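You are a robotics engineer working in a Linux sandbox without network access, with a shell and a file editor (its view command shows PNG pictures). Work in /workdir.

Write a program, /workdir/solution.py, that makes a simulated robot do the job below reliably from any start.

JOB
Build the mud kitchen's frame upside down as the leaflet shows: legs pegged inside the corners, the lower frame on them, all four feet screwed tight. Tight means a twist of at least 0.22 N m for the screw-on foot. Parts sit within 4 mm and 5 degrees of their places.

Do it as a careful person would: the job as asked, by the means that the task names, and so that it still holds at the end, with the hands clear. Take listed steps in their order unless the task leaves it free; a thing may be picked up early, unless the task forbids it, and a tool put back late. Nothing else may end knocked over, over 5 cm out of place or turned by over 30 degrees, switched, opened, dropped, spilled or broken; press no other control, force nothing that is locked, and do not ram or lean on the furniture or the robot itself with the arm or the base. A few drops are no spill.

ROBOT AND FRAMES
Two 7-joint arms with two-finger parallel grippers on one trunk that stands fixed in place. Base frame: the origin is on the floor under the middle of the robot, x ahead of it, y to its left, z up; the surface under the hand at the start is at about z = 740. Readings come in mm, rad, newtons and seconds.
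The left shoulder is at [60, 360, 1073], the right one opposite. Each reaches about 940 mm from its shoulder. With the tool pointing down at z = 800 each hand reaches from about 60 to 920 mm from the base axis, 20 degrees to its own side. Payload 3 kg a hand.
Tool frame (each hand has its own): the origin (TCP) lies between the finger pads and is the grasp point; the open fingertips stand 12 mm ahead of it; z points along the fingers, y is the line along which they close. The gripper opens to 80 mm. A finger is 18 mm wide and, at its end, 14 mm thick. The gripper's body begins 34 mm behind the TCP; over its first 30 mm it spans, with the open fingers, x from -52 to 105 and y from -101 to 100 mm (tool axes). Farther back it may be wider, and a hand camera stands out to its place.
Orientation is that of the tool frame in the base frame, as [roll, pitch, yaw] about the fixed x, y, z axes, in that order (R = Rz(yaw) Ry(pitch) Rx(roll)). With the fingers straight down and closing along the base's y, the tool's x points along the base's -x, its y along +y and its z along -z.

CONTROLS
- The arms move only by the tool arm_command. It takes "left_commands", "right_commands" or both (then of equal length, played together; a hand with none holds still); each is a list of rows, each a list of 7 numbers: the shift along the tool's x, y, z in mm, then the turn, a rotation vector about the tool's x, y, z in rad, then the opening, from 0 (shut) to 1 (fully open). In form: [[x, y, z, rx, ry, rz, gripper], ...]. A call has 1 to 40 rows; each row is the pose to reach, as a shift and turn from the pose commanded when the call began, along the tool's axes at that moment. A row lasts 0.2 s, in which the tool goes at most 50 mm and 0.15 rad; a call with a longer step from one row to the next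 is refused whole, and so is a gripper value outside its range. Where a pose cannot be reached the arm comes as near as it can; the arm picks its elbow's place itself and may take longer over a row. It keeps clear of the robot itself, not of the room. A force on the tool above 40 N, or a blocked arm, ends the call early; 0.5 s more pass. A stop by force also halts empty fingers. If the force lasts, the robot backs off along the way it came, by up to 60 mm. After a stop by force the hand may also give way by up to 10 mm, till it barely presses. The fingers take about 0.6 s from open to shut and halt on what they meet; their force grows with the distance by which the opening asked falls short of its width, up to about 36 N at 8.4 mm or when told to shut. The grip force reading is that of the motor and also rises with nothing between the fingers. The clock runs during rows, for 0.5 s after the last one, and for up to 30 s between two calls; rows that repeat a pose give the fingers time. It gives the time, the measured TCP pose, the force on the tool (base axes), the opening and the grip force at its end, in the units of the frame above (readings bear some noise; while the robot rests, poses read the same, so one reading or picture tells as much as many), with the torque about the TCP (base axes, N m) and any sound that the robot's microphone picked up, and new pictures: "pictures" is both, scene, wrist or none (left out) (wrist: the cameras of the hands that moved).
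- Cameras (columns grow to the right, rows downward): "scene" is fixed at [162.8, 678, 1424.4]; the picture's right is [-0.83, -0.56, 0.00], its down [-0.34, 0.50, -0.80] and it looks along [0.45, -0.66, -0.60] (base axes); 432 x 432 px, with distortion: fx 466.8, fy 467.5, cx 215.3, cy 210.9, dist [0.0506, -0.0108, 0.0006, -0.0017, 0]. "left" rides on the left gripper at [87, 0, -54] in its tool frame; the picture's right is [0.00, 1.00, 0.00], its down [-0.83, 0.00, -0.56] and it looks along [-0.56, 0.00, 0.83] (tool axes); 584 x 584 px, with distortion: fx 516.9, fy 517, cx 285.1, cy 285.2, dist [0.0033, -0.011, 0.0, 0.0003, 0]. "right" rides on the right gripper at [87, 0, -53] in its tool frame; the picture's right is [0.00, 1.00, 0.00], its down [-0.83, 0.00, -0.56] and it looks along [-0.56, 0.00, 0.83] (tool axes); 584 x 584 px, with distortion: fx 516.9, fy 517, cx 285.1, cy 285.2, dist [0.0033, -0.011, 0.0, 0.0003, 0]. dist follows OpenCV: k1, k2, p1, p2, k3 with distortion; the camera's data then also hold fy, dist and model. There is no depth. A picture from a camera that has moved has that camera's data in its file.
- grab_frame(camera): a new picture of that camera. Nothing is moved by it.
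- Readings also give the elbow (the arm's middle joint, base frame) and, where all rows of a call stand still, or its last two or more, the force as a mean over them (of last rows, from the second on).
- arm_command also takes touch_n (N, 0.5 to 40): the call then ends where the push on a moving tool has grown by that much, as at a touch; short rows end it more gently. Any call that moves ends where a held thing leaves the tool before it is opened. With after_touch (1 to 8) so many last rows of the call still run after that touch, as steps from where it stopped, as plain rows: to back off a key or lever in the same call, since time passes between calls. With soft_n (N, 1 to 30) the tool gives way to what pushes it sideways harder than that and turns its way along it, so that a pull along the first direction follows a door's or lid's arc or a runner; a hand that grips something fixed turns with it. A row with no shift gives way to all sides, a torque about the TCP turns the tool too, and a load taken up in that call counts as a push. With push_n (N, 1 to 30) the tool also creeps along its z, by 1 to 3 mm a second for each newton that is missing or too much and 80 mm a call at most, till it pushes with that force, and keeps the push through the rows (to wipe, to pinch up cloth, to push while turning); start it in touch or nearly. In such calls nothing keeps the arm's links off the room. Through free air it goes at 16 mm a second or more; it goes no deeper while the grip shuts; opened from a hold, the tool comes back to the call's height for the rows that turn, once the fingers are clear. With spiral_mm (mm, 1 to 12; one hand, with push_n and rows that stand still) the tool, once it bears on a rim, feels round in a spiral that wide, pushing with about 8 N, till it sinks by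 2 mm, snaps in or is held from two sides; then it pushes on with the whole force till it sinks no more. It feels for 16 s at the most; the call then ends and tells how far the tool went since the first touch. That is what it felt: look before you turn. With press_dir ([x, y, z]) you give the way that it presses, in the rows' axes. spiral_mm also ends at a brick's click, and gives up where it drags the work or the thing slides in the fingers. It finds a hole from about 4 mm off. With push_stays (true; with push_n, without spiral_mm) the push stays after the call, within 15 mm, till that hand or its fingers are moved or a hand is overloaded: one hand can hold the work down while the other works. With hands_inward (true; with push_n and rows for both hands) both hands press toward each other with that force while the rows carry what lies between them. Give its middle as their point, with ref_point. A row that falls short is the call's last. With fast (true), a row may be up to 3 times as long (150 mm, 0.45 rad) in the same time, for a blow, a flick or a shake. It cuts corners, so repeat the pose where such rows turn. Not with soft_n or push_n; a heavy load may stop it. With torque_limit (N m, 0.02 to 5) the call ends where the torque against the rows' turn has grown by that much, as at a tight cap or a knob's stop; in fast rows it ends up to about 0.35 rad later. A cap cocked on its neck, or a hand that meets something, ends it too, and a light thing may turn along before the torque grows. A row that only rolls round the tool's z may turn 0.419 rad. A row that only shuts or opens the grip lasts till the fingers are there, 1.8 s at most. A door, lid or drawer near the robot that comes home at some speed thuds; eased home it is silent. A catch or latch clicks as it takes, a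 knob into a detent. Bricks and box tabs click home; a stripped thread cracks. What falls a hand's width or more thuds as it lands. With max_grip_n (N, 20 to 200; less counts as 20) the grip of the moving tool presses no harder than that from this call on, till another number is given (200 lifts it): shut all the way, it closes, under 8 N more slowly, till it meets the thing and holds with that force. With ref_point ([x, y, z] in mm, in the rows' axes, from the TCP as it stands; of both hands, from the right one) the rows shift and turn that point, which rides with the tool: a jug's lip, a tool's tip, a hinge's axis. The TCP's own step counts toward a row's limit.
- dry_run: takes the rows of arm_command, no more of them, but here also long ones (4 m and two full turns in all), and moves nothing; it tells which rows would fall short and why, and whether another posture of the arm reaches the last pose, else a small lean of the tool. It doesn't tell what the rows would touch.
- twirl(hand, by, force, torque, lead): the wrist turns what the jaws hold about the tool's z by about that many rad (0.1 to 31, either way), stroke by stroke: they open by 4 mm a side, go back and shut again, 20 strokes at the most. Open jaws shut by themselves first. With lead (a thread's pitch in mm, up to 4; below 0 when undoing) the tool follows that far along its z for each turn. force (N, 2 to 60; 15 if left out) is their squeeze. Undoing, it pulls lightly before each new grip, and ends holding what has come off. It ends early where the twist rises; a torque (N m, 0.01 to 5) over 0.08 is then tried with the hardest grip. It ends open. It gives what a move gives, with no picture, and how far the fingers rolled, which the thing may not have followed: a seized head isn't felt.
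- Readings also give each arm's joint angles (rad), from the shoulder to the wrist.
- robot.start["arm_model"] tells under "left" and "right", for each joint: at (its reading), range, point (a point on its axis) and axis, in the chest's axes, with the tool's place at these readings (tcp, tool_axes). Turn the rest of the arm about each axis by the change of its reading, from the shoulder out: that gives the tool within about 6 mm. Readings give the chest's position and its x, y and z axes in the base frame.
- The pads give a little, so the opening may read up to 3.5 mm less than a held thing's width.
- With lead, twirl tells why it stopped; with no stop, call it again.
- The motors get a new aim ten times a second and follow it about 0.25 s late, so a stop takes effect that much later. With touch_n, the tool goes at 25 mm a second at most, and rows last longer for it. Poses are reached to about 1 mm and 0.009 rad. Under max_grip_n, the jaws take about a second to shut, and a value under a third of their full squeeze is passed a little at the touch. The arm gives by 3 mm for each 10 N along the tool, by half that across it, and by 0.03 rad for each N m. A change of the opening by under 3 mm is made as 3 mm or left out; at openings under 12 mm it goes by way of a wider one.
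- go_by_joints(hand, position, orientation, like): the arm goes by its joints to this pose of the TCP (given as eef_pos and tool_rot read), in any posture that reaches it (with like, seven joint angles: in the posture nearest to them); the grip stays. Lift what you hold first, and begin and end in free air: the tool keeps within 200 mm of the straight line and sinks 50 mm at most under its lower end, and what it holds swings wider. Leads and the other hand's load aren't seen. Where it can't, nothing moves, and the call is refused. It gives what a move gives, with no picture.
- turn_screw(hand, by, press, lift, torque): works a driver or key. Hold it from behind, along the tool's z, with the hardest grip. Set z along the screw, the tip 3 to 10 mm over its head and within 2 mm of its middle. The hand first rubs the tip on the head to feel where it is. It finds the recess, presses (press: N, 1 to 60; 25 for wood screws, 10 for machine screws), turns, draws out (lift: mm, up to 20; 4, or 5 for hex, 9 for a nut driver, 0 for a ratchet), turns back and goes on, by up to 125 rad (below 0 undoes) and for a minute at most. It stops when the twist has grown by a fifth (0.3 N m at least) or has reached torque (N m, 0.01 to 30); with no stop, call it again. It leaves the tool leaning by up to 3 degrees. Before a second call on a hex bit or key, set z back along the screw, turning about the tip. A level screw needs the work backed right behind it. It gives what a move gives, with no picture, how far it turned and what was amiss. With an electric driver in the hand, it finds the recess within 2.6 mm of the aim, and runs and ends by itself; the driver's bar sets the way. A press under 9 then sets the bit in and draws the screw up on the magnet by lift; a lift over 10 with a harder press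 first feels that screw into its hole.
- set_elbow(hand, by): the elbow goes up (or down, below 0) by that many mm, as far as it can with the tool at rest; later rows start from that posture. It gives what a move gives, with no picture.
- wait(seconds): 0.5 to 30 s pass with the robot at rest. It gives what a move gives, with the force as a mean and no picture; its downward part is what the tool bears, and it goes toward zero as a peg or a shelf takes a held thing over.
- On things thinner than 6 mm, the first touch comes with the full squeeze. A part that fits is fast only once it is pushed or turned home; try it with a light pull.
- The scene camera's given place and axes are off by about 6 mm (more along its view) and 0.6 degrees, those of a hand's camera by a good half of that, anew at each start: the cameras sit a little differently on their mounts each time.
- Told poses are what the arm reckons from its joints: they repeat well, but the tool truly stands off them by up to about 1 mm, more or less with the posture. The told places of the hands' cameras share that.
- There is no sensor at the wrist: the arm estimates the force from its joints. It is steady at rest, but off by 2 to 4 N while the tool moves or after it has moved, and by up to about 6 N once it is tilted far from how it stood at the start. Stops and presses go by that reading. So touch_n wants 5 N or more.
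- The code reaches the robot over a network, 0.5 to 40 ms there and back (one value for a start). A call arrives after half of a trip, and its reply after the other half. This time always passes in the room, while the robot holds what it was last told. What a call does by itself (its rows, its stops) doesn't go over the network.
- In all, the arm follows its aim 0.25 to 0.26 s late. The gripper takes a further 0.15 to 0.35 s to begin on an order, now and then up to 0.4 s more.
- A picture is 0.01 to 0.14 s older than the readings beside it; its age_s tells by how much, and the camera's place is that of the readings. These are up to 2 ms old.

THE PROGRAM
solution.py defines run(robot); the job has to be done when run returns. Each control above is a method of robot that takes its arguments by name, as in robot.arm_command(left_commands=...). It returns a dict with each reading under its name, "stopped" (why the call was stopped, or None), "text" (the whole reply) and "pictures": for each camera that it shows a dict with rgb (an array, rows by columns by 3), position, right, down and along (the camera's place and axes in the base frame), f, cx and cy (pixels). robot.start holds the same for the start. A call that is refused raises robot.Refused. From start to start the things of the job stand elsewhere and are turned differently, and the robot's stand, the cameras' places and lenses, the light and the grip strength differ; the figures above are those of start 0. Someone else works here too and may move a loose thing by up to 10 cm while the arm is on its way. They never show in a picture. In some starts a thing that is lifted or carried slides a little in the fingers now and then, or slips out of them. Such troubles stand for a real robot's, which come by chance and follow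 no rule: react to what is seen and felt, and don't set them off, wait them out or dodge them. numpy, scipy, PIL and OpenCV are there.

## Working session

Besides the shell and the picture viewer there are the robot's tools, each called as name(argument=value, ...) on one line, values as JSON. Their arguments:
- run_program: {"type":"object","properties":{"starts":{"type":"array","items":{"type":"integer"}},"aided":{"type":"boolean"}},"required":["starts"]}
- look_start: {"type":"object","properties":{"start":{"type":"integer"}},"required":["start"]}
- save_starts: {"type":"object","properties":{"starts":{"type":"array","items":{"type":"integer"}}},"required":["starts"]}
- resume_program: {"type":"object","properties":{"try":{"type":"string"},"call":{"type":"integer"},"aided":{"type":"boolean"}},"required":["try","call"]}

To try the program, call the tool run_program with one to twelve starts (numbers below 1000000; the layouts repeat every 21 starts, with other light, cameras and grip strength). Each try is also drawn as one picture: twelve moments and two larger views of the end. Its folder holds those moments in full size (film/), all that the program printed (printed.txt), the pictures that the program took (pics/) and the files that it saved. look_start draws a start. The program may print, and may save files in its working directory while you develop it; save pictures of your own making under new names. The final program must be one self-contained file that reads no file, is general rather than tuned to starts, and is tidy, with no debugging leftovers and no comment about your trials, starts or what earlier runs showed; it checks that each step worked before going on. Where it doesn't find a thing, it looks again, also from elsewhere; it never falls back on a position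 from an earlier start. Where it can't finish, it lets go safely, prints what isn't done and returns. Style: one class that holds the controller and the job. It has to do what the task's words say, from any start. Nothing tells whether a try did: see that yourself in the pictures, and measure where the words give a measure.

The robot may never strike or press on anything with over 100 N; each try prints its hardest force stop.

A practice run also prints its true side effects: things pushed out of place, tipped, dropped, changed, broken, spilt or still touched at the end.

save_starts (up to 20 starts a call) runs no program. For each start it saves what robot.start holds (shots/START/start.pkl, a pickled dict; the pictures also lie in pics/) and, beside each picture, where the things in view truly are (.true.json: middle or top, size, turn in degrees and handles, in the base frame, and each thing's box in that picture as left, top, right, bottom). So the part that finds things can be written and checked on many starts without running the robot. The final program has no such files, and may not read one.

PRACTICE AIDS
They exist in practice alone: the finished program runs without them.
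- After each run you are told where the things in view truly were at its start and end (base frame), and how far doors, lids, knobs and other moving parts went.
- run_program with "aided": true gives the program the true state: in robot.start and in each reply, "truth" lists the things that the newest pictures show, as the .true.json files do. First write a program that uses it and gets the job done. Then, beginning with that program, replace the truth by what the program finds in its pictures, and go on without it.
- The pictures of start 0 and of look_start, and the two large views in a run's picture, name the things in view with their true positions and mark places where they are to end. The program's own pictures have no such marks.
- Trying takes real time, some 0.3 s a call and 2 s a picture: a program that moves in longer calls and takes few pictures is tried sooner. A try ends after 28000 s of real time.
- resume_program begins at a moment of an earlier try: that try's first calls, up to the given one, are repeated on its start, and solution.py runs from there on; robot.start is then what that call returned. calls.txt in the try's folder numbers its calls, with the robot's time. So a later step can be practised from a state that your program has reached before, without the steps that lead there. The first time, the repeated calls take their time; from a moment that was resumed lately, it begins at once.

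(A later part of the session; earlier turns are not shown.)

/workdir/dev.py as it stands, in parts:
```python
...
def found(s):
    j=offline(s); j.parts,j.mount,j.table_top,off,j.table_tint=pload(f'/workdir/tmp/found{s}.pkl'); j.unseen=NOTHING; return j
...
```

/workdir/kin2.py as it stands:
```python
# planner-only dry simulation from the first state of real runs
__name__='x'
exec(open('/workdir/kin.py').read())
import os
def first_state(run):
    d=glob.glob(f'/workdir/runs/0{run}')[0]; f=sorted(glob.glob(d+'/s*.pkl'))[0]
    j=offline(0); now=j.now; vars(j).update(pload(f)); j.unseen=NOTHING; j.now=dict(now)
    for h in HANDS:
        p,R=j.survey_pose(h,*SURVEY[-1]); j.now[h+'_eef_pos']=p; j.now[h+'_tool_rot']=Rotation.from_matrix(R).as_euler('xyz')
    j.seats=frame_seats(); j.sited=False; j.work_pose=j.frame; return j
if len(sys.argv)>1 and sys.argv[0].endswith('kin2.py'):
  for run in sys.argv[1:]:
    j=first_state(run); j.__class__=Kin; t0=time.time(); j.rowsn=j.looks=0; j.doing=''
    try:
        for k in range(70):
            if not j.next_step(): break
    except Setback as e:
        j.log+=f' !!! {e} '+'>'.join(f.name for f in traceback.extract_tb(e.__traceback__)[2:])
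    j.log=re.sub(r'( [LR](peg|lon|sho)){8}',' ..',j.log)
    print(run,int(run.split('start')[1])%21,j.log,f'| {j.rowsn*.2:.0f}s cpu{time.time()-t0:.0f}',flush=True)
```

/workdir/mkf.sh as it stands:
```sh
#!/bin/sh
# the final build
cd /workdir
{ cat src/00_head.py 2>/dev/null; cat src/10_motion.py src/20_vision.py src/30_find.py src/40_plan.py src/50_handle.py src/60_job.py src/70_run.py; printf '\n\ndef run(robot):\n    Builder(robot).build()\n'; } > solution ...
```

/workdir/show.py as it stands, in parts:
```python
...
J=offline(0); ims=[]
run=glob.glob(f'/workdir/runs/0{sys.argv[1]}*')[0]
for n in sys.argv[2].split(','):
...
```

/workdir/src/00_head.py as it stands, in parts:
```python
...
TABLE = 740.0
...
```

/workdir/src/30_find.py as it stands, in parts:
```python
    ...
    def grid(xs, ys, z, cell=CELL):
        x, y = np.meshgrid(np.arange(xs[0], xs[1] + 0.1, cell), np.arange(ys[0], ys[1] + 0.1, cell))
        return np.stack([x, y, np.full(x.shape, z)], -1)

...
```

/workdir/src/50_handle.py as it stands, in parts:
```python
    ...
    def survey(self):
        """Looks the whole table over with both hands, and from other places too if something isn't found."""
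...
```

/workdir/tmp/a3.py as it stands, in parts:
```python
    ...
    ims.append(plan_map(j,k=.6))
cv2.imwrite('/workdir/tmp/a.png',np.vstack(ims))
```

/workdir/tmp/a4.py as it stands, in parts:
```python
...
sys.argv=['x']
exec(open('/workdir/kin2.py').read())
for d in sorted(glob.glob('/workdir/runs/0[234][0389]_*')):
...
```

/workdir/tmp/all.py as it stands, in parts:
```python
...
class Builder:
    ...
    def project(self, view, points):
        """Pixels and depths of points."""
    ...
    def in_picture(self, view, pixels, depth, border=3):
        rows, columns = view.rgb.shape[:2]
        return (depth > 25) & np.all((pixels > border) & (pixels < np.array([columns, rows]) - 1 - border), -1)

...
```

resume_program(try="040_start65", call=480, aided=true)

```text
start 65: the program ran to its end; ended at 866 s after 92 calls; force stops 0; side effects: none; picture: runs/041_start65/film.png
truly, at the start (base frame, mm): upturned top frame middle [630.0, 76.0, 773.0], turned 171.0 degrees; pine leg middle [655.0, 365.0, 839.0], turned -15.0 degrees; red locking peg middle [459.0, 305.0, 751.0], turned -17.0 degrees; pine leg middle [462.0, -109.0, 839.0], turned 154.0 degrees; red locking peg middle [449.0, -258.0, 751.0], turned -10.0 degrees; pine leg middle [520.0, -136.0, 839.0], turned 134.0 degrees; red locking peg middle [607.0, -245.0, 751.0], turned -40.0 degrees; pine leg middle [781.0, 315.0, 839.0], turned -150.0 degrees; red locking peg middle [526.0, 310.0, 751.0], turned -8.0 degrees; long lower rail middle [671.0, 522.0, 749.0], turned 6.0 degrees; short lower rail middle [544.0, 437.0, 749.0], turned 8.0 degrees; long lower rail middle [643.0, -479.0, 749.0], turned -27.0 degrees; short lower rail middle [594.0, -344.0,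 749.0], turned -6.0 degrees; screw-on foot middle [600.0, 282.0, 750.0], turned -153.0 degrees; screw-on foot middle [610.0, -158.0, 750.0], turned 178.0 degrees; screw-on foot middle [800.0, -115.0, 750.0], turned 101.0 degrees
truly, at the end (base frame, mm): upturned top frame middle [621.0, 58.0, 773.0], turned 109.0 degrees; pine leg middle [489.0, 169.0, 850.0], turned -71.0 degrees; red locking peg middle [483.0, 186.0, 780.0], turned 28.0 degrees; pine leg middle [753.0, -53.0, 849.0], turned 107.0 degrees; red locking peg middle [593.0, -128.0, 780.0], turned -170.0 degrees; pine leg middle [586.0, -111.0, 849.0], turned 109.0 degrees; red locking peg middle [759.0, -69.0, 780.0], turned -169.0 degrees; pine leg middle [655.0, 227.0, 850.0], turned 109.0 degrees; red locking peg middle [650.0, 244.0, 780.0], turned 28.0 degrees; long lower rail middle [537.0, 29.0, 929.0], turned 109.0 degrees; short lower rail middle [572.0, 199.0, 929.0], turned 19.0 degrees; long lower rail middle [705.0, 89.0, 929.0], turned -71.0 degrees; short lower rail middle [670.0, -81.0, 929.0], turned 19.0 degrees; screw-on foot middle [570.0, 599.0, 750.0], turned -63.0 degrees; screw-on foot middle [689.0, -269.0, 750.0], turned 178.0 degrees; screw-on foot middle [753.0, -53.0, 948.0], turned -107.0 degrees
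seated 13 clock 866 real 368
```

resume_program(try="040_start63", call=116, aided=true)

```text
start 63: the program ran to its end; ended at 295 s after 51 calls; force stops 0; side effects: none; picture: runs/042_start63/film.png
truly, at the start (base frame, mm): upturned top frame middle [685.0, -171.0, 773.0], turned -80.0 degrees; pine leg middle [697.0, 98.0, 839.0], turned -18.0 degrees; red locking peg middle [474.0, 74.0, 751.0], turned -4.0 degrees; pine leg middle [781.0, -468.0, 839.0], turned -64.0 degrees; red locking peg middle [475.0, -414.0, 751.0], turned -15.0 degrees; pine leg middle [510.0, -527.0, 839.0], turned -164.0 degrees; red locking peg middle [499.0, -314.0, 751.0], turned -13.0 degrees; pine leg middle [545.0, 367.0, 839.0], turned -10.0 degrees; red locking peg middle [536.0, 115.0, 751.0], turned -11.0 degrees; long lower rail middle [639.0, 277.0, 749.0], turned 0.0 degrees; short lower rail middle [536.0, 217.0, 749.0], turned -176.0 degrees; long lower rail middle [594.0, -588.0, 749.0], turned 0.0 degrees; short lower rail middle [582.0, -675.0, 749.0], turned 2.0 degrees; screw-on foot middle [784.0, 143.0, 750.0], turned -59.0 degrees; screw-on foot middle [655.0, -490.0, 750.0], turned 143.0 degrees; screw-on foot middle [486.0, -231.0, 750.0], turned -150.0 degrees
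truly, at the end (base frame, mm): upturned top frame middle [641.0, -119.0, 773.0], turned -90.0 degrees; pine leg middle [731.0, 28.0, 849.0], turned -90.0 degrees; red locking peg middle [474.0, 74.0, 751.0], turned -4.0 degrees; pine leg middle [730.0, -269.0, 849.0], turned -90.0 degrees; red locking peg middle [475.0, -414.0, 751.0], turned -15.0 degrees; pine leg middle [510.0, -527.0, 839.0], turned -164.0 degrees; red locking peg middle [499.0, -314.0, 751.0], turned -13.0 degrees; pine leg middle [554.0, 30.0, 849.0], turned -90.0 degrees; red locking peg middle [536.0, 115.0, 751.0], turned -11.0 degrees; long lower rail middle [639.0, 277.0, 749.0], turned 0.0 degrees; short lower rail middle [536.0, 217.0, 749.0], turned -176.0 degrees; long lower rail middle [594.0, -588.0, 749.0], turned 0.0 degrees; short lower rail middle [582.0, -675.0, 749.0], turned 2.0 degrees; screw-on foot middle [780.0, 182.0, 750.0], turned -58.0 degrees; screw-on foot middle [655.0, -490.0, 750.0], turned 143.0 degrees; screw-on foot middle [451.0, -212.0, 750.0], turned -150.0 degrees
seated 3 clock 295 real 112
```

```bash
cd /workdir; grep "catches\|resists" runs/041_start65/log.txt | cut -c1-170; echo; sed -n '/bring<fit_leg/,/INSPECT/p' runs/042_start63/log.txt | cut -c1-200 | head -50
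```

```text
 #525 764s carry<catches r n2 p[754.0, -54.0, 977.5] F[0.6, -1.0, -0.2] w33.0 q[ 0.   0.9  0.6  1.1 -0.5  1.3 -2.6]    
 #527 766s carry<catches r n1 p[752.9, -53.3, 967.4] F[0.4, -3.0, 0.0] w33.0 q[-0.   0.9  0.7  1.1 -0.6  1.3 -3.5]    
 #528 768s carry<catches r n8 p[753.4, -52.3, 961.5] F[1.9, -0.8, -2.3] w33.0 q[-0.   0.9  0.7  1.1 -0.6  1.3 -3.5] {'touch_n': 5}  STOP row 7 (right hand): F changed by 
 #529 769s catches<<genexpr> r n1 p[753.4, -52.3, 961.5] F[1.8, -0.9, -0.1] w33.0 q[-0.   0.9  0.7  1.1 -0.6  1.3 -3.5]    
 #530 772s roll<catches r n13 p[753.1, -52.9, 960.5] F[0.9, -0.8, 2.3] w32.8 q[ 0.5  0.8 -0.1  1.2  0.1  1.2  1.6]    
 #531 773s resists_pull<catches r n4 p[753.1, -52.7, 963.7] F[1.2, -0.9, -9.4] w32.8 q[ 0.5  0.8 -0.1  1.1  0.1  1.2  1.6]    
 #532 774s resists_pull<catches r n3 p[753.8, -52.6, 960.8] F[1.2, -0.2, -0.8] w32.8 q[ 0.5  0.8 -0.1  1.1  0.1  1.2  1.6]    

 #160 look l check_load<bring<fit_leg
    fit leg [555.68  27.44 833.1 ] d[-0.87 -0.05  0.68] r[0.03 0.14 0.06] q0.98 n121
    fit leg [555.67  27.45 833.14] d[-0.89 -0.04  0.72] r[0.02 0.14 0.04] q0.99 n122
    fit frame [ 640.62 -121.29  739.92] d[ 0.96 -3.05 -0.01] r[ 0.    0.   -0.07] q0.72 n158
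 #161 284s carry<fit_leg l n1 p[521.7, 61.2, 976.4] F[-1.4, 0.7, -0.9] w29.6 q[ 0.1  0.   0.5  2.4  0.1  0.4 -1.1]    
 #162 289s carry<fit_leg l n23 p[551.0, 31.4, 956.1] F[-2.0, 2.1, 0.7] w29.6 q[ 0.1  0.3  0.5  2.  -0.2  0.8 -0.8] {'touch_n': 12}   
 #163 292s carry<fit_leg l n9 p[553.0, 28.7, 918.0] F[-1.8, 3.2, 2.9] w29.6 q[ 0.1  0.4  0.5  2.  -0.3  0.8 -0.8] {'touch_n': 8}  STOP row 9 (left hand): F changed by as much as was asked; the command
 #164 293s set_jaws<draw_off l n1 p[552.6, 29.9, 917.9] F[-1.8, 1.1, 2.0] w49.7 q[ 0.1  0.4  0.5  2.  -0.3  0.8 -0.8]    
 #165 294s draw_off<let_go l n3 p[551.8, 29.8, 987.8] F[0.2, 1.8, -1.9] w49.7 q[ 0.1  0.3  0.5  2.  -0.2  0.9 -0.9]    
STATE 165
 #166 295s look_at<inspect l n3 p[552.6, 99.1, 1048.4] F[1.0, -1.0, -1.9] w79.8 q[-0.   0.1  0.5  2.1 -0.   1.  -1.1]    
 #167 look l look_at<inspect<inspect
    fit frame [ 640.8  -120.54  739.87] d[ 0.18  0.75 -0.05] r[ 0.01 -0.    0.05] q0.89 n322
    fit leg [552.97  28.21 749.44] d[ 0.02 -0.12 -0.64] r[0.27 0.19 0.02] q0.81 n113
INSPECT leg [148.5  88.5  10. ] [-0.12 -0.02 -0.64]
```

```bash
cd /workdir; ./mkf.sh; python3 -c "
import ast;ast.parse(open('solution.py').read())"; python3 -m pyflakes solution.py 2>&1 | head; wc solution.py; cp solution.py bak/final_043.py
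```

```text
python3.13: No module named pyflakes
  2054  13331 112327 solution.py
```

run_program(starts=[71,72])

```text
start 71: the program ran to its end; ended at 1252 s after 739 calls; force stops 0; side effects: none; picture: runs/043_start71/film.png
truly, at the start (base frame, mm): upturned top frame middle [634.0, 13.0, 773.0], turned -86.0 degrees; pine leg middle [772.0, 344.0, 839.0], turned -129.0 degrees; red locking peg middle [454.0, 268.0, 751.0], turned -9.0 degrees; pine leg middle [762.0, -336.0, 839.0], turned 60.0 degrees; red locking peg middle [471.0, -271.0, 751.0], turned -24.0 degrees; pine leg middle [633.0, -283.0, 839.0], turned 38.0 degrees; red locking peg middle [577.0, -238.0, 751.0], turned -23.0 degrees; pine leg middle [643.0, 247.0, 839.0], turned -76.0 degrees; red locking peg middle [519.0, 266.0, 751.0], turned 1.0 degrees; long lower rail middle [674.0, 461.0, 749.0], turned -174.0 degrees; short lower rail middle [546.0, 378.0, 749.0], turned -8.0 degrees; long lower rail middle [685.0, -431.0, 749.0], turned 4.0 degrees; short lower rail middle [557.0, -368.0, 749.0], turned -4.0 degrees; screw-on foot middle [769.0, 270.0, 750.0], turned 68.0 degrees; screw-on foot middle [793.0, -267.0, 750.0], turned -166.0 degrees; screw-on foot middle [657.0, -534.0, 750.0], turned -56.0 degrees
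truly, at the end (base frame, mm): upturned top frame middle [601.0, 4.0, 773.0], turned -100.0 degrees; pine leg middle [714.0, 134.0, 850.0], turned 77.0 degrees; red locking peg middle [544.0, 185.0, 780.0], turned 161.0 degrees; pine leg middle [661.0, -158.0, 850.0], turned 78.0 degrees; red locking peg middle [483.0, -144.0, 780.0], turned -1.0 degrees; red locking peg middle [658.0, -176.0, 780.0], turned 161.0 degrees; pine leg middle [540.0, 166.0, 849.0], turned -102.0 degrees; red locking peg middle [717.0, 152.0, 780.0], turned 161.0 degrees; long lower rail middle [514.0, 19.0, 929.0], turned 80.0 degrees; short lower rail middle [627.0, 150.0, 929.0], turned -10.0 degrees; long lower rail middle [688.0, -11.0, 929.0], turned -101.0 degrees; short lower rail middle [574.0, -142.0, 929.0], turned -10.0 degrees; screw-on foot middle [715.0, 134.0, 948.0], turned 129.0 degrees; screw-on foot middle [540.0, 166.0, 948.0], turned -79.0 degrees
setback: the fingers met something on the way to the long rail
done

start 72: the program ran to its end; ended at 1160 s after 703 calls; force stops 0; side effects: none; picture: runs/043_start72/film.png
truly, at the start (base frame, mm): upturned top frame middle [569.0, -3.0, 773.0], turned -91.0 degrees; pine leg middle [835.0, 254.0, 839.0], turned 59.0 degrees; red locking peg middle [422.0, 313.0, 751.0], turned -39.0 degrees; pine leg middle [728.0, 1.0, 839.0], turned 141.0 degrees; red locking peg middle [414.0, -252.0, 751.0], turned -27.0 degrees; pine leg middle [617.0, -526.0, 839.0], turned 179.0 degrees; red locking peg middle [491.0, -245.0, 751.0], turned 16.0 degrees; pine leg middle [627.0, 248.0, 839.0], turned -109.0 degrees; red locking peg middle [489.0, 261.0, 751.0], turned -15.0 degrees;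 long lower rail middle [687.0, 389.0, 749.0], turned -18.0 degrees; short lower rail middle [537.0, 501.0, 749.0], turned 178.0 degrees; long lower rail middle [706.0, -441.0, 749.0], turned 4.0 degrees; short lower rail middle [495.0, -365.0, 749.0], turned -5.0 degrees; screw-on foot middle [765.0, 258.0, 750.0], turned 90.0 degrees; screw-on foot middle [407.0, -142.0, 750.0], turned 108.0 degrees; screw-on foot middle [720.0, -240.0, 750.0], turned 40.0 degrees
truly, at the end (base frame, mm): upturned top frame middle [568.0, -7.0, 773.0], turned -90.0 degrees; pine leg middle [658.0, 141.0, 850.0], turned 88.0 degrees; red locking peg middle [480.0, 161.0, 780.0], turned 171.0 degrees; pine leg middle [655.0, -156.0, 849.0], turned 87.0 degrees; red locking peg middle [478.0, -172.0, 780.0], turned 8.0 degrees; pine leg middle [478.0, -155.0, 850.0], turned -92.0 degrees; red locking peg middle [656.0, -174.0, 780.0], turned 171.0 degrees; pine leg middle [481.0, 142.0, 850.0], turned -93.0 degrees; red locking peg middle [658.0, 159.0, 780.0], turned 8.0 degrees; long lower rail middle [480.0, -5.0, 929.0], turned -90.0 degrees; short lower rail middle [569.0, 141.0, 929.0], turned 179.0 degrees; long lower rail middle [656.0, -9.0, 929.0], turned -90.0 degrees; short lower rail middle [567.0, -155.0, 929.0], turned -1.0 degrees; screw-on foot middle [658.0, 141.0, 948.0], turned 160.0 degrees; screw-on foot middle [655.0, -156.0, 948.0], turned -114.0 degrees; screw-on foot middle [481.0, 143.0, 948.0], turned -88.0 degrees
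done
```

View /workdir/runs/043_start71/film.png

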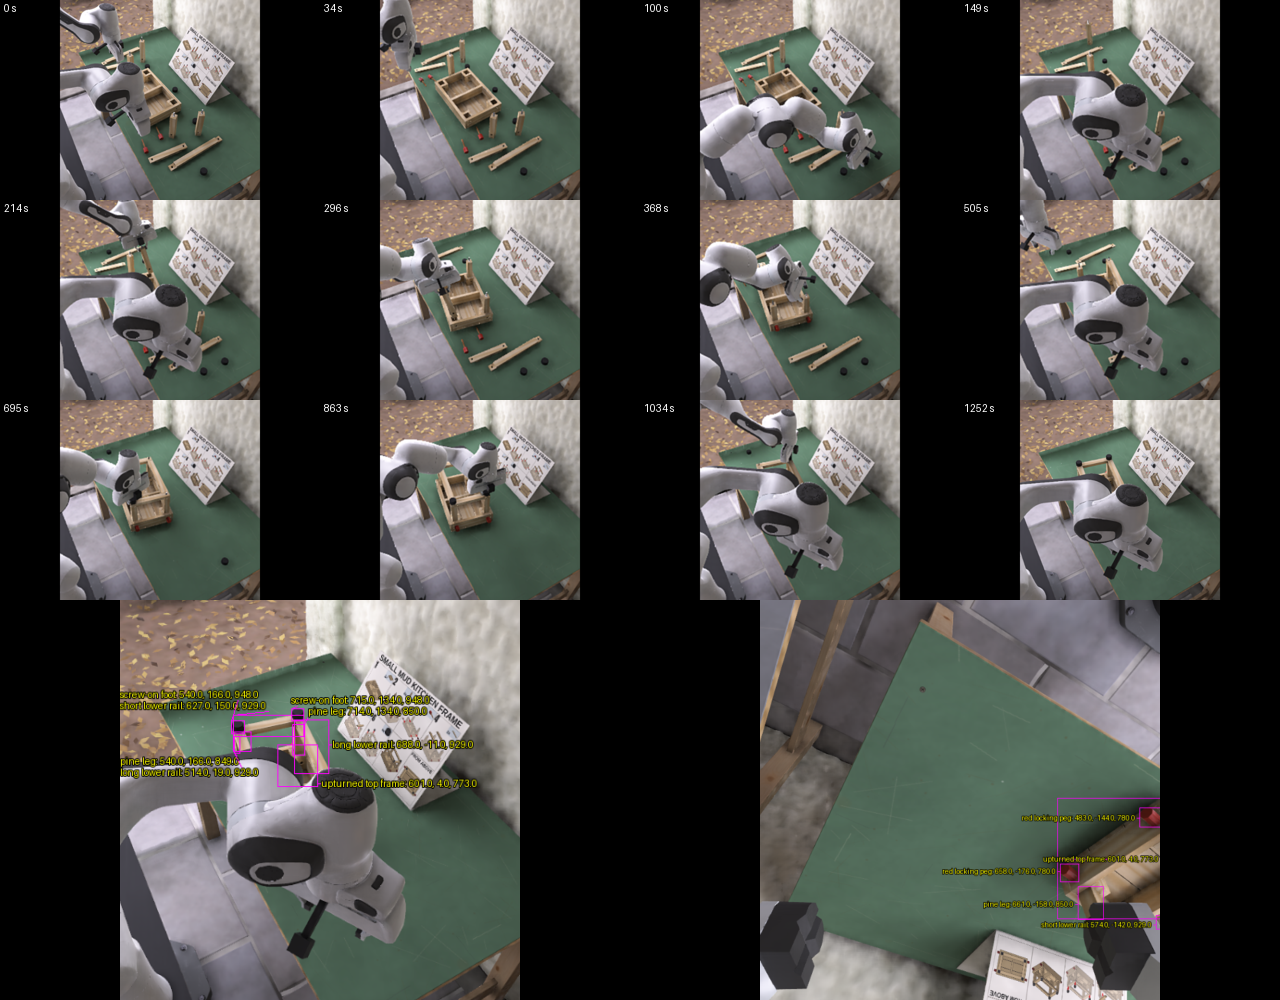

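```bash
cd /workdir; ls runs/043_start71 runs/043_start71/pics | head -30; head -5 runs/043_start71/calls.txt | cut -c1-250; grep -n -i "stop\|thud" runs/043_start71/calls.txt | head -5 | cut -c1-200; grep -B12 -A3 "fingers met" runs/040_start58/log.txt | cut -c1-220
```

```text
runs/043_start71:
calls.txt
film
film.png
pics
printed.txt
solution.py

runs/043_start71/pics:
000_left.json
000_left.png
000_right.json
000_right.png
000_scene.json
000_scene.png
005_left.json
005_left.png
008_left.json
008_left.png
010_left.json
010_left.png
013_left.json
013_left.png
016_left.json
016_left.png
018_left.json
018_left.png
020_left.json
020_left.png
023_left.json
1 2.0 s arm_command
2 5.7 s arm_command
3 10.2 s arm_command
4 10.2 s grab_frame
5 12.0 s arm_command
 #618 look r look_at<inspect<inspect
    fit frame [581.19 -90.81 739.66] d[ 2.56  0.76 -0.  ] r[-0.   -0.    0.02] q1.00 n115
    fit foot [ 479.95 -231.45  936.4 ] d[-1.46  0.49 -1.29] r[ 0.15 -0.07  0.02] q0.88 n51
INSPECT foot [-148.5   88.5  198. ] [ 0.38  1.5  -1.29]
STATE 618
PICK foot right [ 616.84 -397.95  740.09] tilt 0 ease 7
 #619 977s go<hover r n21 p[591.0, -399.8, 864.9] F[1.8, -0.4, 0.9] w49.6 q[ 0.4  0.3 -0.4  2.3  0.2  0.6 -0.3]    
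 #620 look r hover<pick<pick
    fit foot [ 616.85 -397.98  740.08] d[ 0.   -0.03 -0.01] r[0. 0. 0.] q0.95 n72
 #621 978s go<pick r n2 p[615.6, -397.5, 796.8] F[2.9, -0.2, 2.4] w49.6 q[ 0.3  0.5 -0.3  2.2  0.3  0.5 -0.4]    
 #622 979s pick<pick r n2 p[616.9, -397.0, 776.1] F[1.5, 1.5, 2.4] w49.6 q[ 0.3  0.6 -0.3  2.2  0.4  0.5 -0.4]    
 #623 981s pick<pick r n3 p[621.1, -401.8, 762.9] F[2.4, 0.0, 1.3] w49.6 q[ 0.2  0.6 -0.3  2.1  0.4  0.4 -0.4] {'touch_n': 12}  STOP row 3 (right hand): the arm was blocked (forearm on something outside); the commanded p
SETBACK 623 the fingers met something on the way to the foot fit_next>pick>pick
STATE 623
 #624 982s set_jaws<free_hands r n1 p[621.4, -401.9, 763.0] F[2.2, -0.1, 1.5] w61.7 q[ 0.2  0.6 -0.3  2.1  0.4  0.4 -0.4]    
 #625 983s free_hands<build r n3 p[619.5, -400.5, 802.5] F[2.4, 0.6, 0.4] w61.7 q[ 0.3  0.5 -0.3  2.2  0.3  0.5 -0.4]    
```

```bash
cd /workdir; grep -H "blocked" runs/0{23,28,29,30,40}_*/log.txt | sed 's/; the commanded.*//' | cut -c6-260; grep -h "STOP" runs/0{28,30,40}_*/log.txt | sed 's/.*STOP row [0-9]* ([a-z]* hand): //' | cut -c1-50 | sort | uniq -c | sort -rn
```

```text
029_start48/log.txt: #73 140s drop<sabotage r n30 p[830.0, -259.2, 899.3] F[-4.2, 2.2, 2.1] w29.7 q[-0.4  0.9  0.6  1.7  2.8  0.7 -1.8]   STOP row 30 (right hand): the arm was blocked (forearm on something outside)
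040_start58/log.txt: #623 981s pick<pick r n3 p[621.1, -401.8, 762.9] F[2.4, 0.0, 1.3] w49.6 q[ 0.2  0.6 -0.3  2.1  0.4  0.4 -0.4] {'touch_n': 12}  STOP row 3 (right hand): the arm was blocked (forearm on something outside)
    350 F changed by as much as was asked; the commanded p
     15 the held thing left the tool; the commanded pose i
      2 F passed its limit at 59 N (the readings are from 
      1 the arm was blocked (forearm on something outside)
      1  #874 1490s tighten<finish r n0 p[462.2, -90.9, 95
      1  #855 1386s tighten<finish l n0 p[487.9, 69.0, 954
      1  #826 1327s tighten<finish r n0 p[700.1, -123.6, 9
      1  #797 1269s tighten<finish l n0 p[662.1, 98.3, 951
      1  #788 1238s tighten<finish r n0 p[650.7, -221.2, 9
      1  #780 1242s tighten<finish l n0 p[662.2, 98.3, 951
      1  #766 1196s tighten<finish l n0 p[753.5, 168.9, 95
      1  #763 1281s tighten<finish r n0 p[659.0, -165.1, 9
      1  #748 1272s tighten<finish l n0 p[567.8, 189.6, 95
      1  #746 1254s tighten<finish r n0 p[659.4, -164.3, 9
      1  #728 1111s tighten<finish l n0 p[576.3, 66.5, 953
      1  #727 1229s tighten<finish r n0 p[500.8, -185.1, 9
      1  #721 1119s tighten<finish r n0 p[540.4, -223.2, 9
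      1  #714 1183s tighten<finish l n0 p[755.0, 174.0, 95
      1  #708 1073s tighten<finish l n0 p[525.8, -91.2, 95
      1  #704 1231s tighten<finish r n0 p[511.0, -146.7, 9
      1  #701 1136s tighten<finish r n0 p[656.5, -246.6, 9
      1  #692 1125s tighten<finish l n0 p[516.8, 143.8, 95
      1  #691 1045s tighten<finish l n0 p[526.1, -91.6, 95
      1  #686 1126s tighten<finish l n0 p[570.3, 169.9, 95
      1  #677 1128s tighten<finish r n0 p[512.6, -200.6, 9
      1  #670 993s tighten<finish l n0 p[747.6, 109.7, 953
      1  #665 1100s tighten<finish l n0 p[622.8, 139.3, 95
      1  #661 998s tighten<finish r n0 p[716.3, -190.4, 95
      1  #661 1100s tighten<finish r n0 p[465.3, -273.9, 9
      1  #654 1099s tighten<finish r n0 p[513.8, -150.4, 9
      1  #654 1090s tighten<finish r n0 p[661.0, -158.9, 9
      1  #651 1108s tighten<finish r n0 p[549.2, -273.0, 9
      1  #644 973s tighten<finish r n0 p[716.4, -190.3, 95
      1  #644 1105s tighten<finish l n0 p[691.5, 148.2, 95
      1  #643 1077s tighten<finish r n0 p[661.5, -219.7, 9
      1  #641 1073s tighten<finish l n0 p[615.2, 193.0, 95
      1  #640 1048s tighten<finish r n0 p[703.0, -119.1, 9
      1  #636 1043s tighten<finish r n0 p[632.8, -152.2, 9
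      1  #635 1051s tighten<finish r n0 p[487.3, -189.5, 9
      1  #634 1009s tighten<finish l n0 p[688.6, 143.5, 95
      1  #633 923s tighten<finish l n0 p[578.5, 202.3, 952
      1  #631 1043s tighten<finish l n0 p[656.7, 126.6, 95
      1  #627 948s tighten<finish r n0 p[716.5, -190.0, 95
      1  #618 1025s tighten<finish r n0 p[487.0, -190.4, 9
      1  #604 983s tighten<finish l n0 p[449.0, 107.7, 953
      1  #602 987s tighten<finish l n0 p[646.2, 118.1, 954
      1  #601 976s tighten<finish l n0 p[519.2, 17.9, 952.
      1  #594 976s tighten<finish l n0 p[690.3, 147.5, 954
      1  #594 966s tighten<finish l n0 p[570.0, 173.2, 953
      1  #591 970s tighten<finish r n0 p[725.5, -276.8, 95
      1  #588 947s tighten<finish r n0 p[480.4, -231.7, 95
      1  #585 942s tighten<finish l n0 p[740.1, 121.3, 952
      1  #584 980s tighten<finish r n0 p[688.5, -149.6, 95
      1  #583 988s tighten<finish l n0 p[509.0, 150.3, 952
      1  #580 952s tighten<finish l n0 p[789.0, 164.2, 951
      1  #575 885s tighten<finish r n0 p[510.8, -153.0, 95
      1  #574 952s tighten<finish l n0 p[507.9, 84.4, 952.
      1  #573 926s tighten<finish l n0 p[486.0, 91.4, 953.
      1  #571 862s tighten<finish r n0 p[715.8, -190.4, 95
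      1  #570 942s tighten<finish r n0 p[486.7, -188.9, 95
      1  #566 912s tighten<finish l n0 p[580.4, 204.1, 953
      1  #562 906s tighten<finish l n0 p[734.0, 127.6, 953
      1  #558 901s tighten<finish l n0 p[713.1, 72.0, 953.
      1  #554 837s tighten<finish r n0 p[716.0, -190.5, 95
      1  #543 864s tighten<finish r n0 p[688.9, -175.3, 95
      1  #543 858s tighten<finish r n0 p[675.3, -152.6, 95
      1  #542 852s tighten<finish r n0 p[639.5, -305.7, 95
      1  #537 812s tighten<finish r n0 p[716.2, -190.6, 95
      1  #535 855s tighten<finish r n0 p[690.0, -149.9, 95
      1  #531 843s tighten<finish l n0 p[734.9, 24.0, 953.
      1  #527 845s tighten<finish l n0 p[742.0, 126.0, 953
      1  #525 820s tighten<finish r n0 p[488.7, -116.2, 95
      1  #523 852s tighten<finish l n0 p[514.9, 149.4, 952
      1  #522 864s tighten<finish r n0 p[512.4, -146.0, 95
      1  #520 786s tighten<finish r n0 p[716.0, -190.4, 95
      1  #519 824s tighten<finish r n0 p[568.4, -101.6, 95
      1  #515 829s tighten<finish r n0 p[655.2, -228.7, 95
      1  #515 764s tighten<finish r n0 p[688.5, -154.8, 95
      1  #514 814s tighten<finish l n0 p[678.7, 49.8, 952.
      1  #514 805s tighten<finish r n0 p[538.6, -200.8, 95
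      1  #509 813s tighten<finish l n0 p[538.0, 103.7, 953
      1  #508 794s tighten<finish r n0 p[489.5, -117.0, 95
      1  #505 789s tighten<finish r n0 p[528.9, -91.1, 953
      1  #500 786s tighten<finish l n0 p[538.1, 103.9, 953
      1  #498 737s tighten<finish r n0 p[688.3, -154.4, 95
      1  #482 726s tighten<finish l n0 p[693.2, -12.8, 953
      1  #473 726s tighten<finish l n0 p[555.0, 25.5, 952.
      1  #473 722s tighten<finish l n0 p[471.0, 92.7, 952.
      1  #465 698s tighten<finish l n0 p[692.9, -11.8, 953
      1  #462 738s tighten<finish r n0 p[687.7, -149.2, 95
      1  #462 719s tighten<finish r n0 p[490.1, -112.9, 95
      1  #459 700s tighten<finish r n0 p[742.7, -129.2, 95
      1  #456 709s tighten<finish l n0 p[677.1, 125.3, 952
      1  #455 704s tighten<finish r n0 p[478.7, -212.2, 95
      1  #453 681s tighten<finish r n0 p[711.8, -172.7, 95
      1  #446 691s tighten<finish l n0 p[713.9, 73.0, 953.
      1  #446 689s tighten<finish l n0 p[501.1, 64.5, 953.
      1  #441 665s tighten<finish r n0 p[661.5, -220.5, 95
      1  #431 667s tighten<finish l n0 p[512.6, 147.3, 953
      1  #399 609s tighten<finish l n0 p[688.2, 147.9, 953
      1  #1269 2049s tighten<finish l n0 p[683.5, 69.7, 95
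```

```bash
cd /workdir; cat > mont2.py <<'E'
# mont2.py run n0 n1 : montage of the program's own pictures
import sys,glob,cv2,numpy as np
d=glob.glob(f'/workdir/runs/0{sys.argv[1]}')[0]
fs=[f for f in sorted(glob.glob(d+'/pics/*.png')) if int(sys.argv[2])<=int(f.split('/')[-1].split('_')[0])<=int(sys.argv[3])]
k=int(sys.argv[4]) if len(sys.argv)>4 else 300
ims=[]
for f in fs:
    im=cv2.resize(cv2.imread(f),(k,k),interpolation=cv2.INTER_AREA); cv2.putText(im,f.split('/')[-1][:-4],(3,15),0,.5,(0,255,255),1); ims.append(im)
c=1500//k
while len(ims)%c: ims.append(np.zeros_like(ims[0]))
cv2.imwrite('/workdir/tmp/a.png',np.vstack([np.hstack(ims[i:i+c]) for i in range(0,len(ims),c)]))
E
ls runs/043_start71/pics/*.png | xargs -n1 basename | tr '\n' ' ' | sed 's/_left.png/l/g; s/_right.png/r/g'
```

```text
000l 000r 000_scene.png 005l 008l 010l 013l 016l 018l 020l 023l 025r 028r 030r 033r 036r 038r 040r 043r 046r 053r 055r 061r 065l 072l 074l 080l 083l 089l 092l 097l 101r 108r 110r 115r 119l 126l 128l 134l 138l 144l 147l 155l 158r 165r 167r 175r 178l 185l 187l 195l 198r 204r 207r 214r 216r 223r 225r 229r 239r 241r 247r 250r 254r 264r 267l 273l 275l 280l 289l 292l 298l 300l 304l 314l 318r 320r 327r 329r 333r 337r 346r 350l 352l 361l 364l 366l 368l 370l 372l 374l 376l 378r 380r 382r 385r 387r 389r 391r 393r 396l 398l 404l 406l 411l 415l 425l 428r 430r 436r 438r 442r 445r 459r 462l 464l 470l 472l 476l 480l 494l 497r 503r 506r 564r 567r 573r 576r 632r 635l 641l 643l 700l 702l 708l 710l 760l 763l 765l 767l 769l 771l 773l 775l 777l 779r 781r 783r 785r 787r 789r 791r 793r 
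```

```bash
cd /workdir; python3 mont2.py 43_start71 346 400 370; grep -B8 "F passed its limit" runs/0{28,30,40}_*/log.txt | cut -c6-230
```

```text
040_start59/log.txt- #624 954s roll<catches r n13 p[776.2, -146.9, 967.3] F[-1.0, 0.8, -10.6] w32.3 q[ 0.8  0.9 -0.8  1.2  0.7  1.3  1.5]    
040_start59/log.txt- #625 956s catches<<genexpr> r n4 p[775.1, -145.8, 975.0] F[-3.7, 3.5, -14.1] w32.3 q[ 0.8  0.9 -0.8  1.2  0.7  1.3  1.5]    
040_start59/log.txt- #626 959s roll<wind_back r n13 p[776.0, -146.6, 975.0] F[-2.4, 1.8, -12.0] w32.3 q[ 0.3  0.8 -0.   1.2  0.   1.2 -3.2]    
040_start59/log.txt- #627 960s fit_foot<fit_next r n3 p[776.4, -147.2, 994.8] F[-2.6, 2.8, -12.7] w32.5 q[ 0.3  0.8 -0.   1.1  0.   1.3 -3.2]    
040_start59/log.txt-SETBACK 627 the foot doesn't catch on its stud fit_next>fit_foot
040_start59/log.txt-STATE 627
040_start59/log.txt- #628 961s free_hands<build r n5 p[775.9, -146.8, 1029.8] F[-2.2, 1.9, -13.6] w32.6 q[ 0.3  0.7 -0.   1.1  0.   1.4 -3.2]    
040_start59/log.txt- #629 967s free_hands<build r n23 p[709.8, -352.3, 1030.7] F[-2.4, 1.5, -12.3] w32.3 q[ 0.5  0.4 -0.6  1.8  0.2  1.  -0.8]    
040_start59/log.txt: #630 969s free_hands<build r n11 p[699.6, -404.2, 954.2] F[-1.7, 0.8, -1.3] w33.3 q[ 0.5  0.5 -0.6  1.9  0.4  0.9 -0.3]   STOP row 9 (right hand): F passed its limit at 59 N (the readings are from after t

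040_start65/log.txt- #631 918s roll<catches r n13 p[749.4, -51.5, 967.6] F[3.4, -1.4, -6.7] w32.3 q[ 0.5  0.8 -0.2  1.2  0.2  1.2  1.5]    
040_start65/log.txt- #632 919s catches<<genexpr> r n4 p[749.4, -51.3, 974.5] F[1.0, -1.5, -10.7] w32.3 q[ 0.5  0.8 -0.2  1.2  0.2  1.2  1.5]    
040_start65/log.txt- #633 922s roll<wind_back r n13 p[749.2, -53.1, 974.2] F[2.4, -1.6, -9.4] w32.3 q[ 0.   0.9  0.6  1.1 -0.5  1.3 -3.2]    
040_start65/log.txt- #634 923s fit_foot<fit_next r n3 p[749.2, -51.5, 994.1] F[-0.7, 1.8, -13.9] w32.3 q[ 0.1  0.8  0.6  1.1 -0.5  1.3 -3.2]    
040_start65/log.txt-SETBACK 634 the foot doesn't catch on its stud fit_next>fit_foot
040_start65/log.txt-STATE 634
040_start65/log.txt- #635 925s free_hands<build r n5 p[749.1, -51.4, 1030.0] F[0.4, 0.0, -12.9] w32.6 q[ 0.1  0.8  0.6  1.  -0.4  1.4 -3.2]    
040_start65/log.txt- #636 930s free_hands<build r n22 p[802.3, -219.1, 1030.9] F[-0.7, -0.5, -10.4] w32.1 q[ 0.1  0.7  0.2  1.1 -0.1  1.3 -0.8]    
040_start65/log.txt: #637 932s free_hands<build r n12 p[823.3, -274.7, 961.4] F[2.3, 2.0, 3.3] w31.5 q[ 0.1  0.8  0.   1.1 -0.   1.2 -0.1]   STOP row 10 (right hand): F passed its limit at 59 N (the readings are from after th
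```

View /workdir/tmp/a.png

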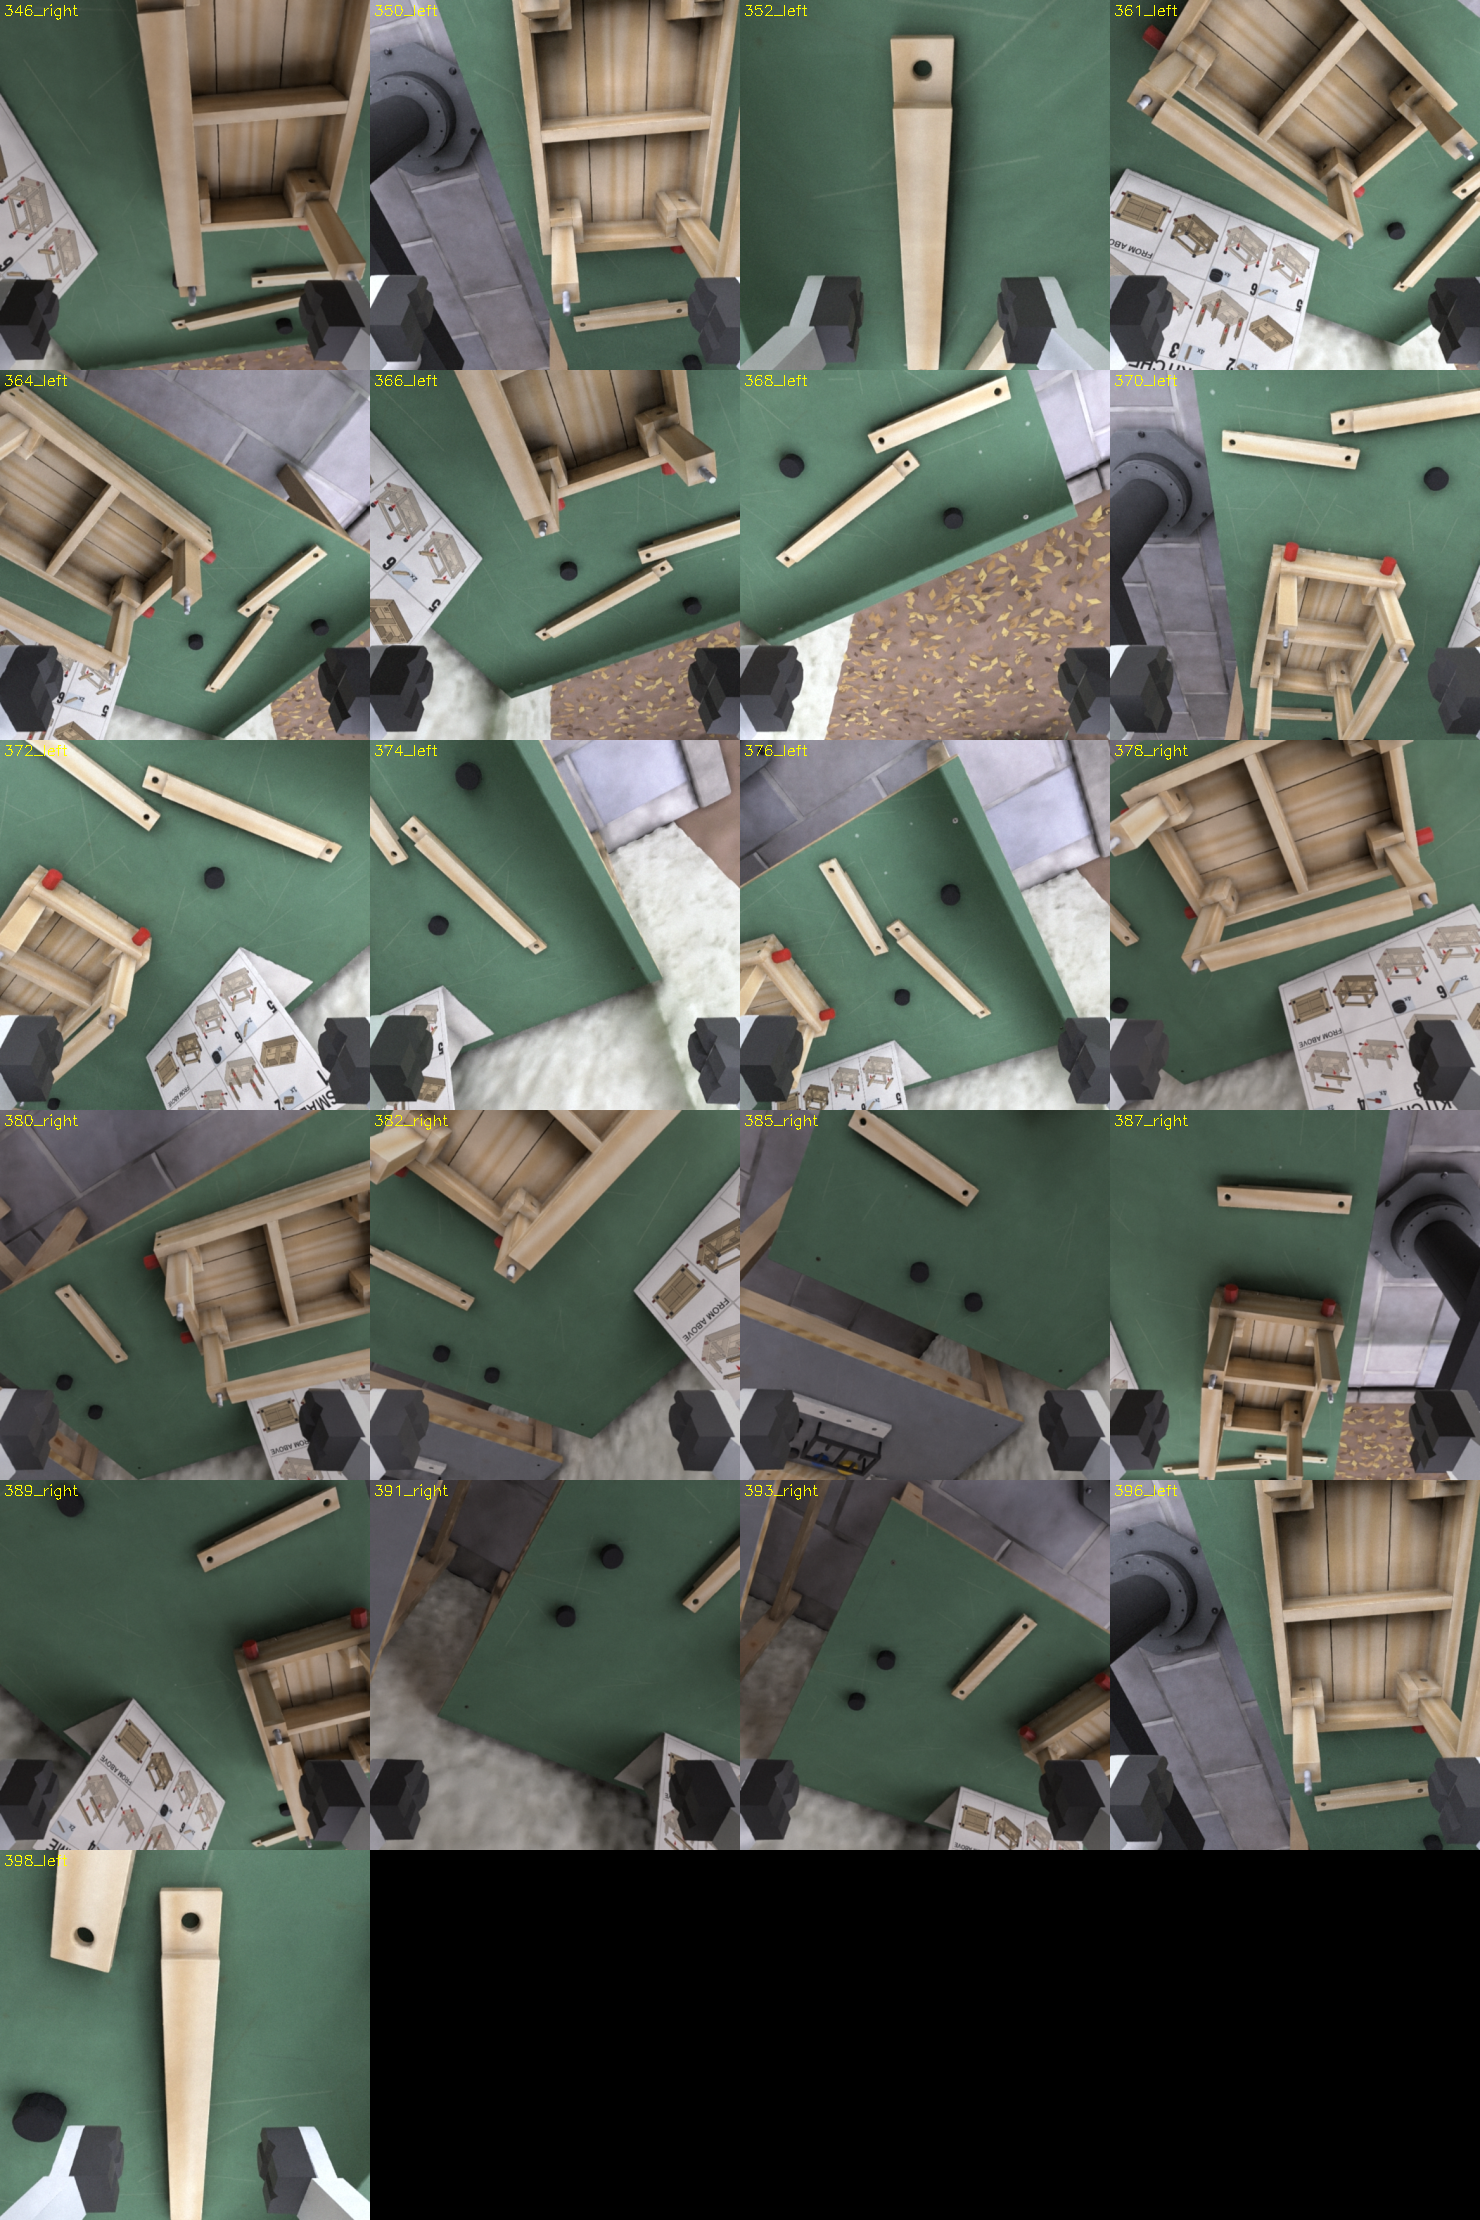

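```bash
cd /workdir; cat > tmp/a5.py <<'E'
import sys
sys.argv=['x']
exec(open('/workdir/kin2.py').read())
ims=[]
for s in range(20):
    j,views,_=survey(s); k=found(s); j.mount=k.mount
    # orthophoto of the table plane
    g=j.grid((300,1260),(-900,900),TABLE,5.0); acc=[]
    for v in views:
        px,d=j.project(v,g); ok=j.in_picture(v,px,d)&(px[...,1]<430)
        im=cv2.remap(v.rgb,px.astype(np.float32),None,cv2.INTER_LINEAR).astype(np.float32); im[~ok]=np.nan; acc.append(im)
    im=np.nan_to_num(np.nanmedian(acc,0)).astype(np.uint8)[:,:,::-1].copy()
    q=((k.table_top.corners[:len(k.table_top.corners)//2,:2]-(300,-900))/5).round().astype(np.int32); cv2.polylines(im,[q],True,(0,0,255),1)
    im=np.ascontiguousarray(im.transpose(1,0,2)[::-1,::-1]); cv2.putText(im,str(s),(3,18),0,.6,(255,255,255),2); ims.append(im)
grid(ims,'/workdir/tmp/a.png',4)
E
python3 tmp/a5.py 2>&1 | grep -v Warn | tail -3
```

```text
  im=np.nan_to_num(np.nanmedian(acc,0)).astype(np.uint8)[:,:,::-1].copy()
```

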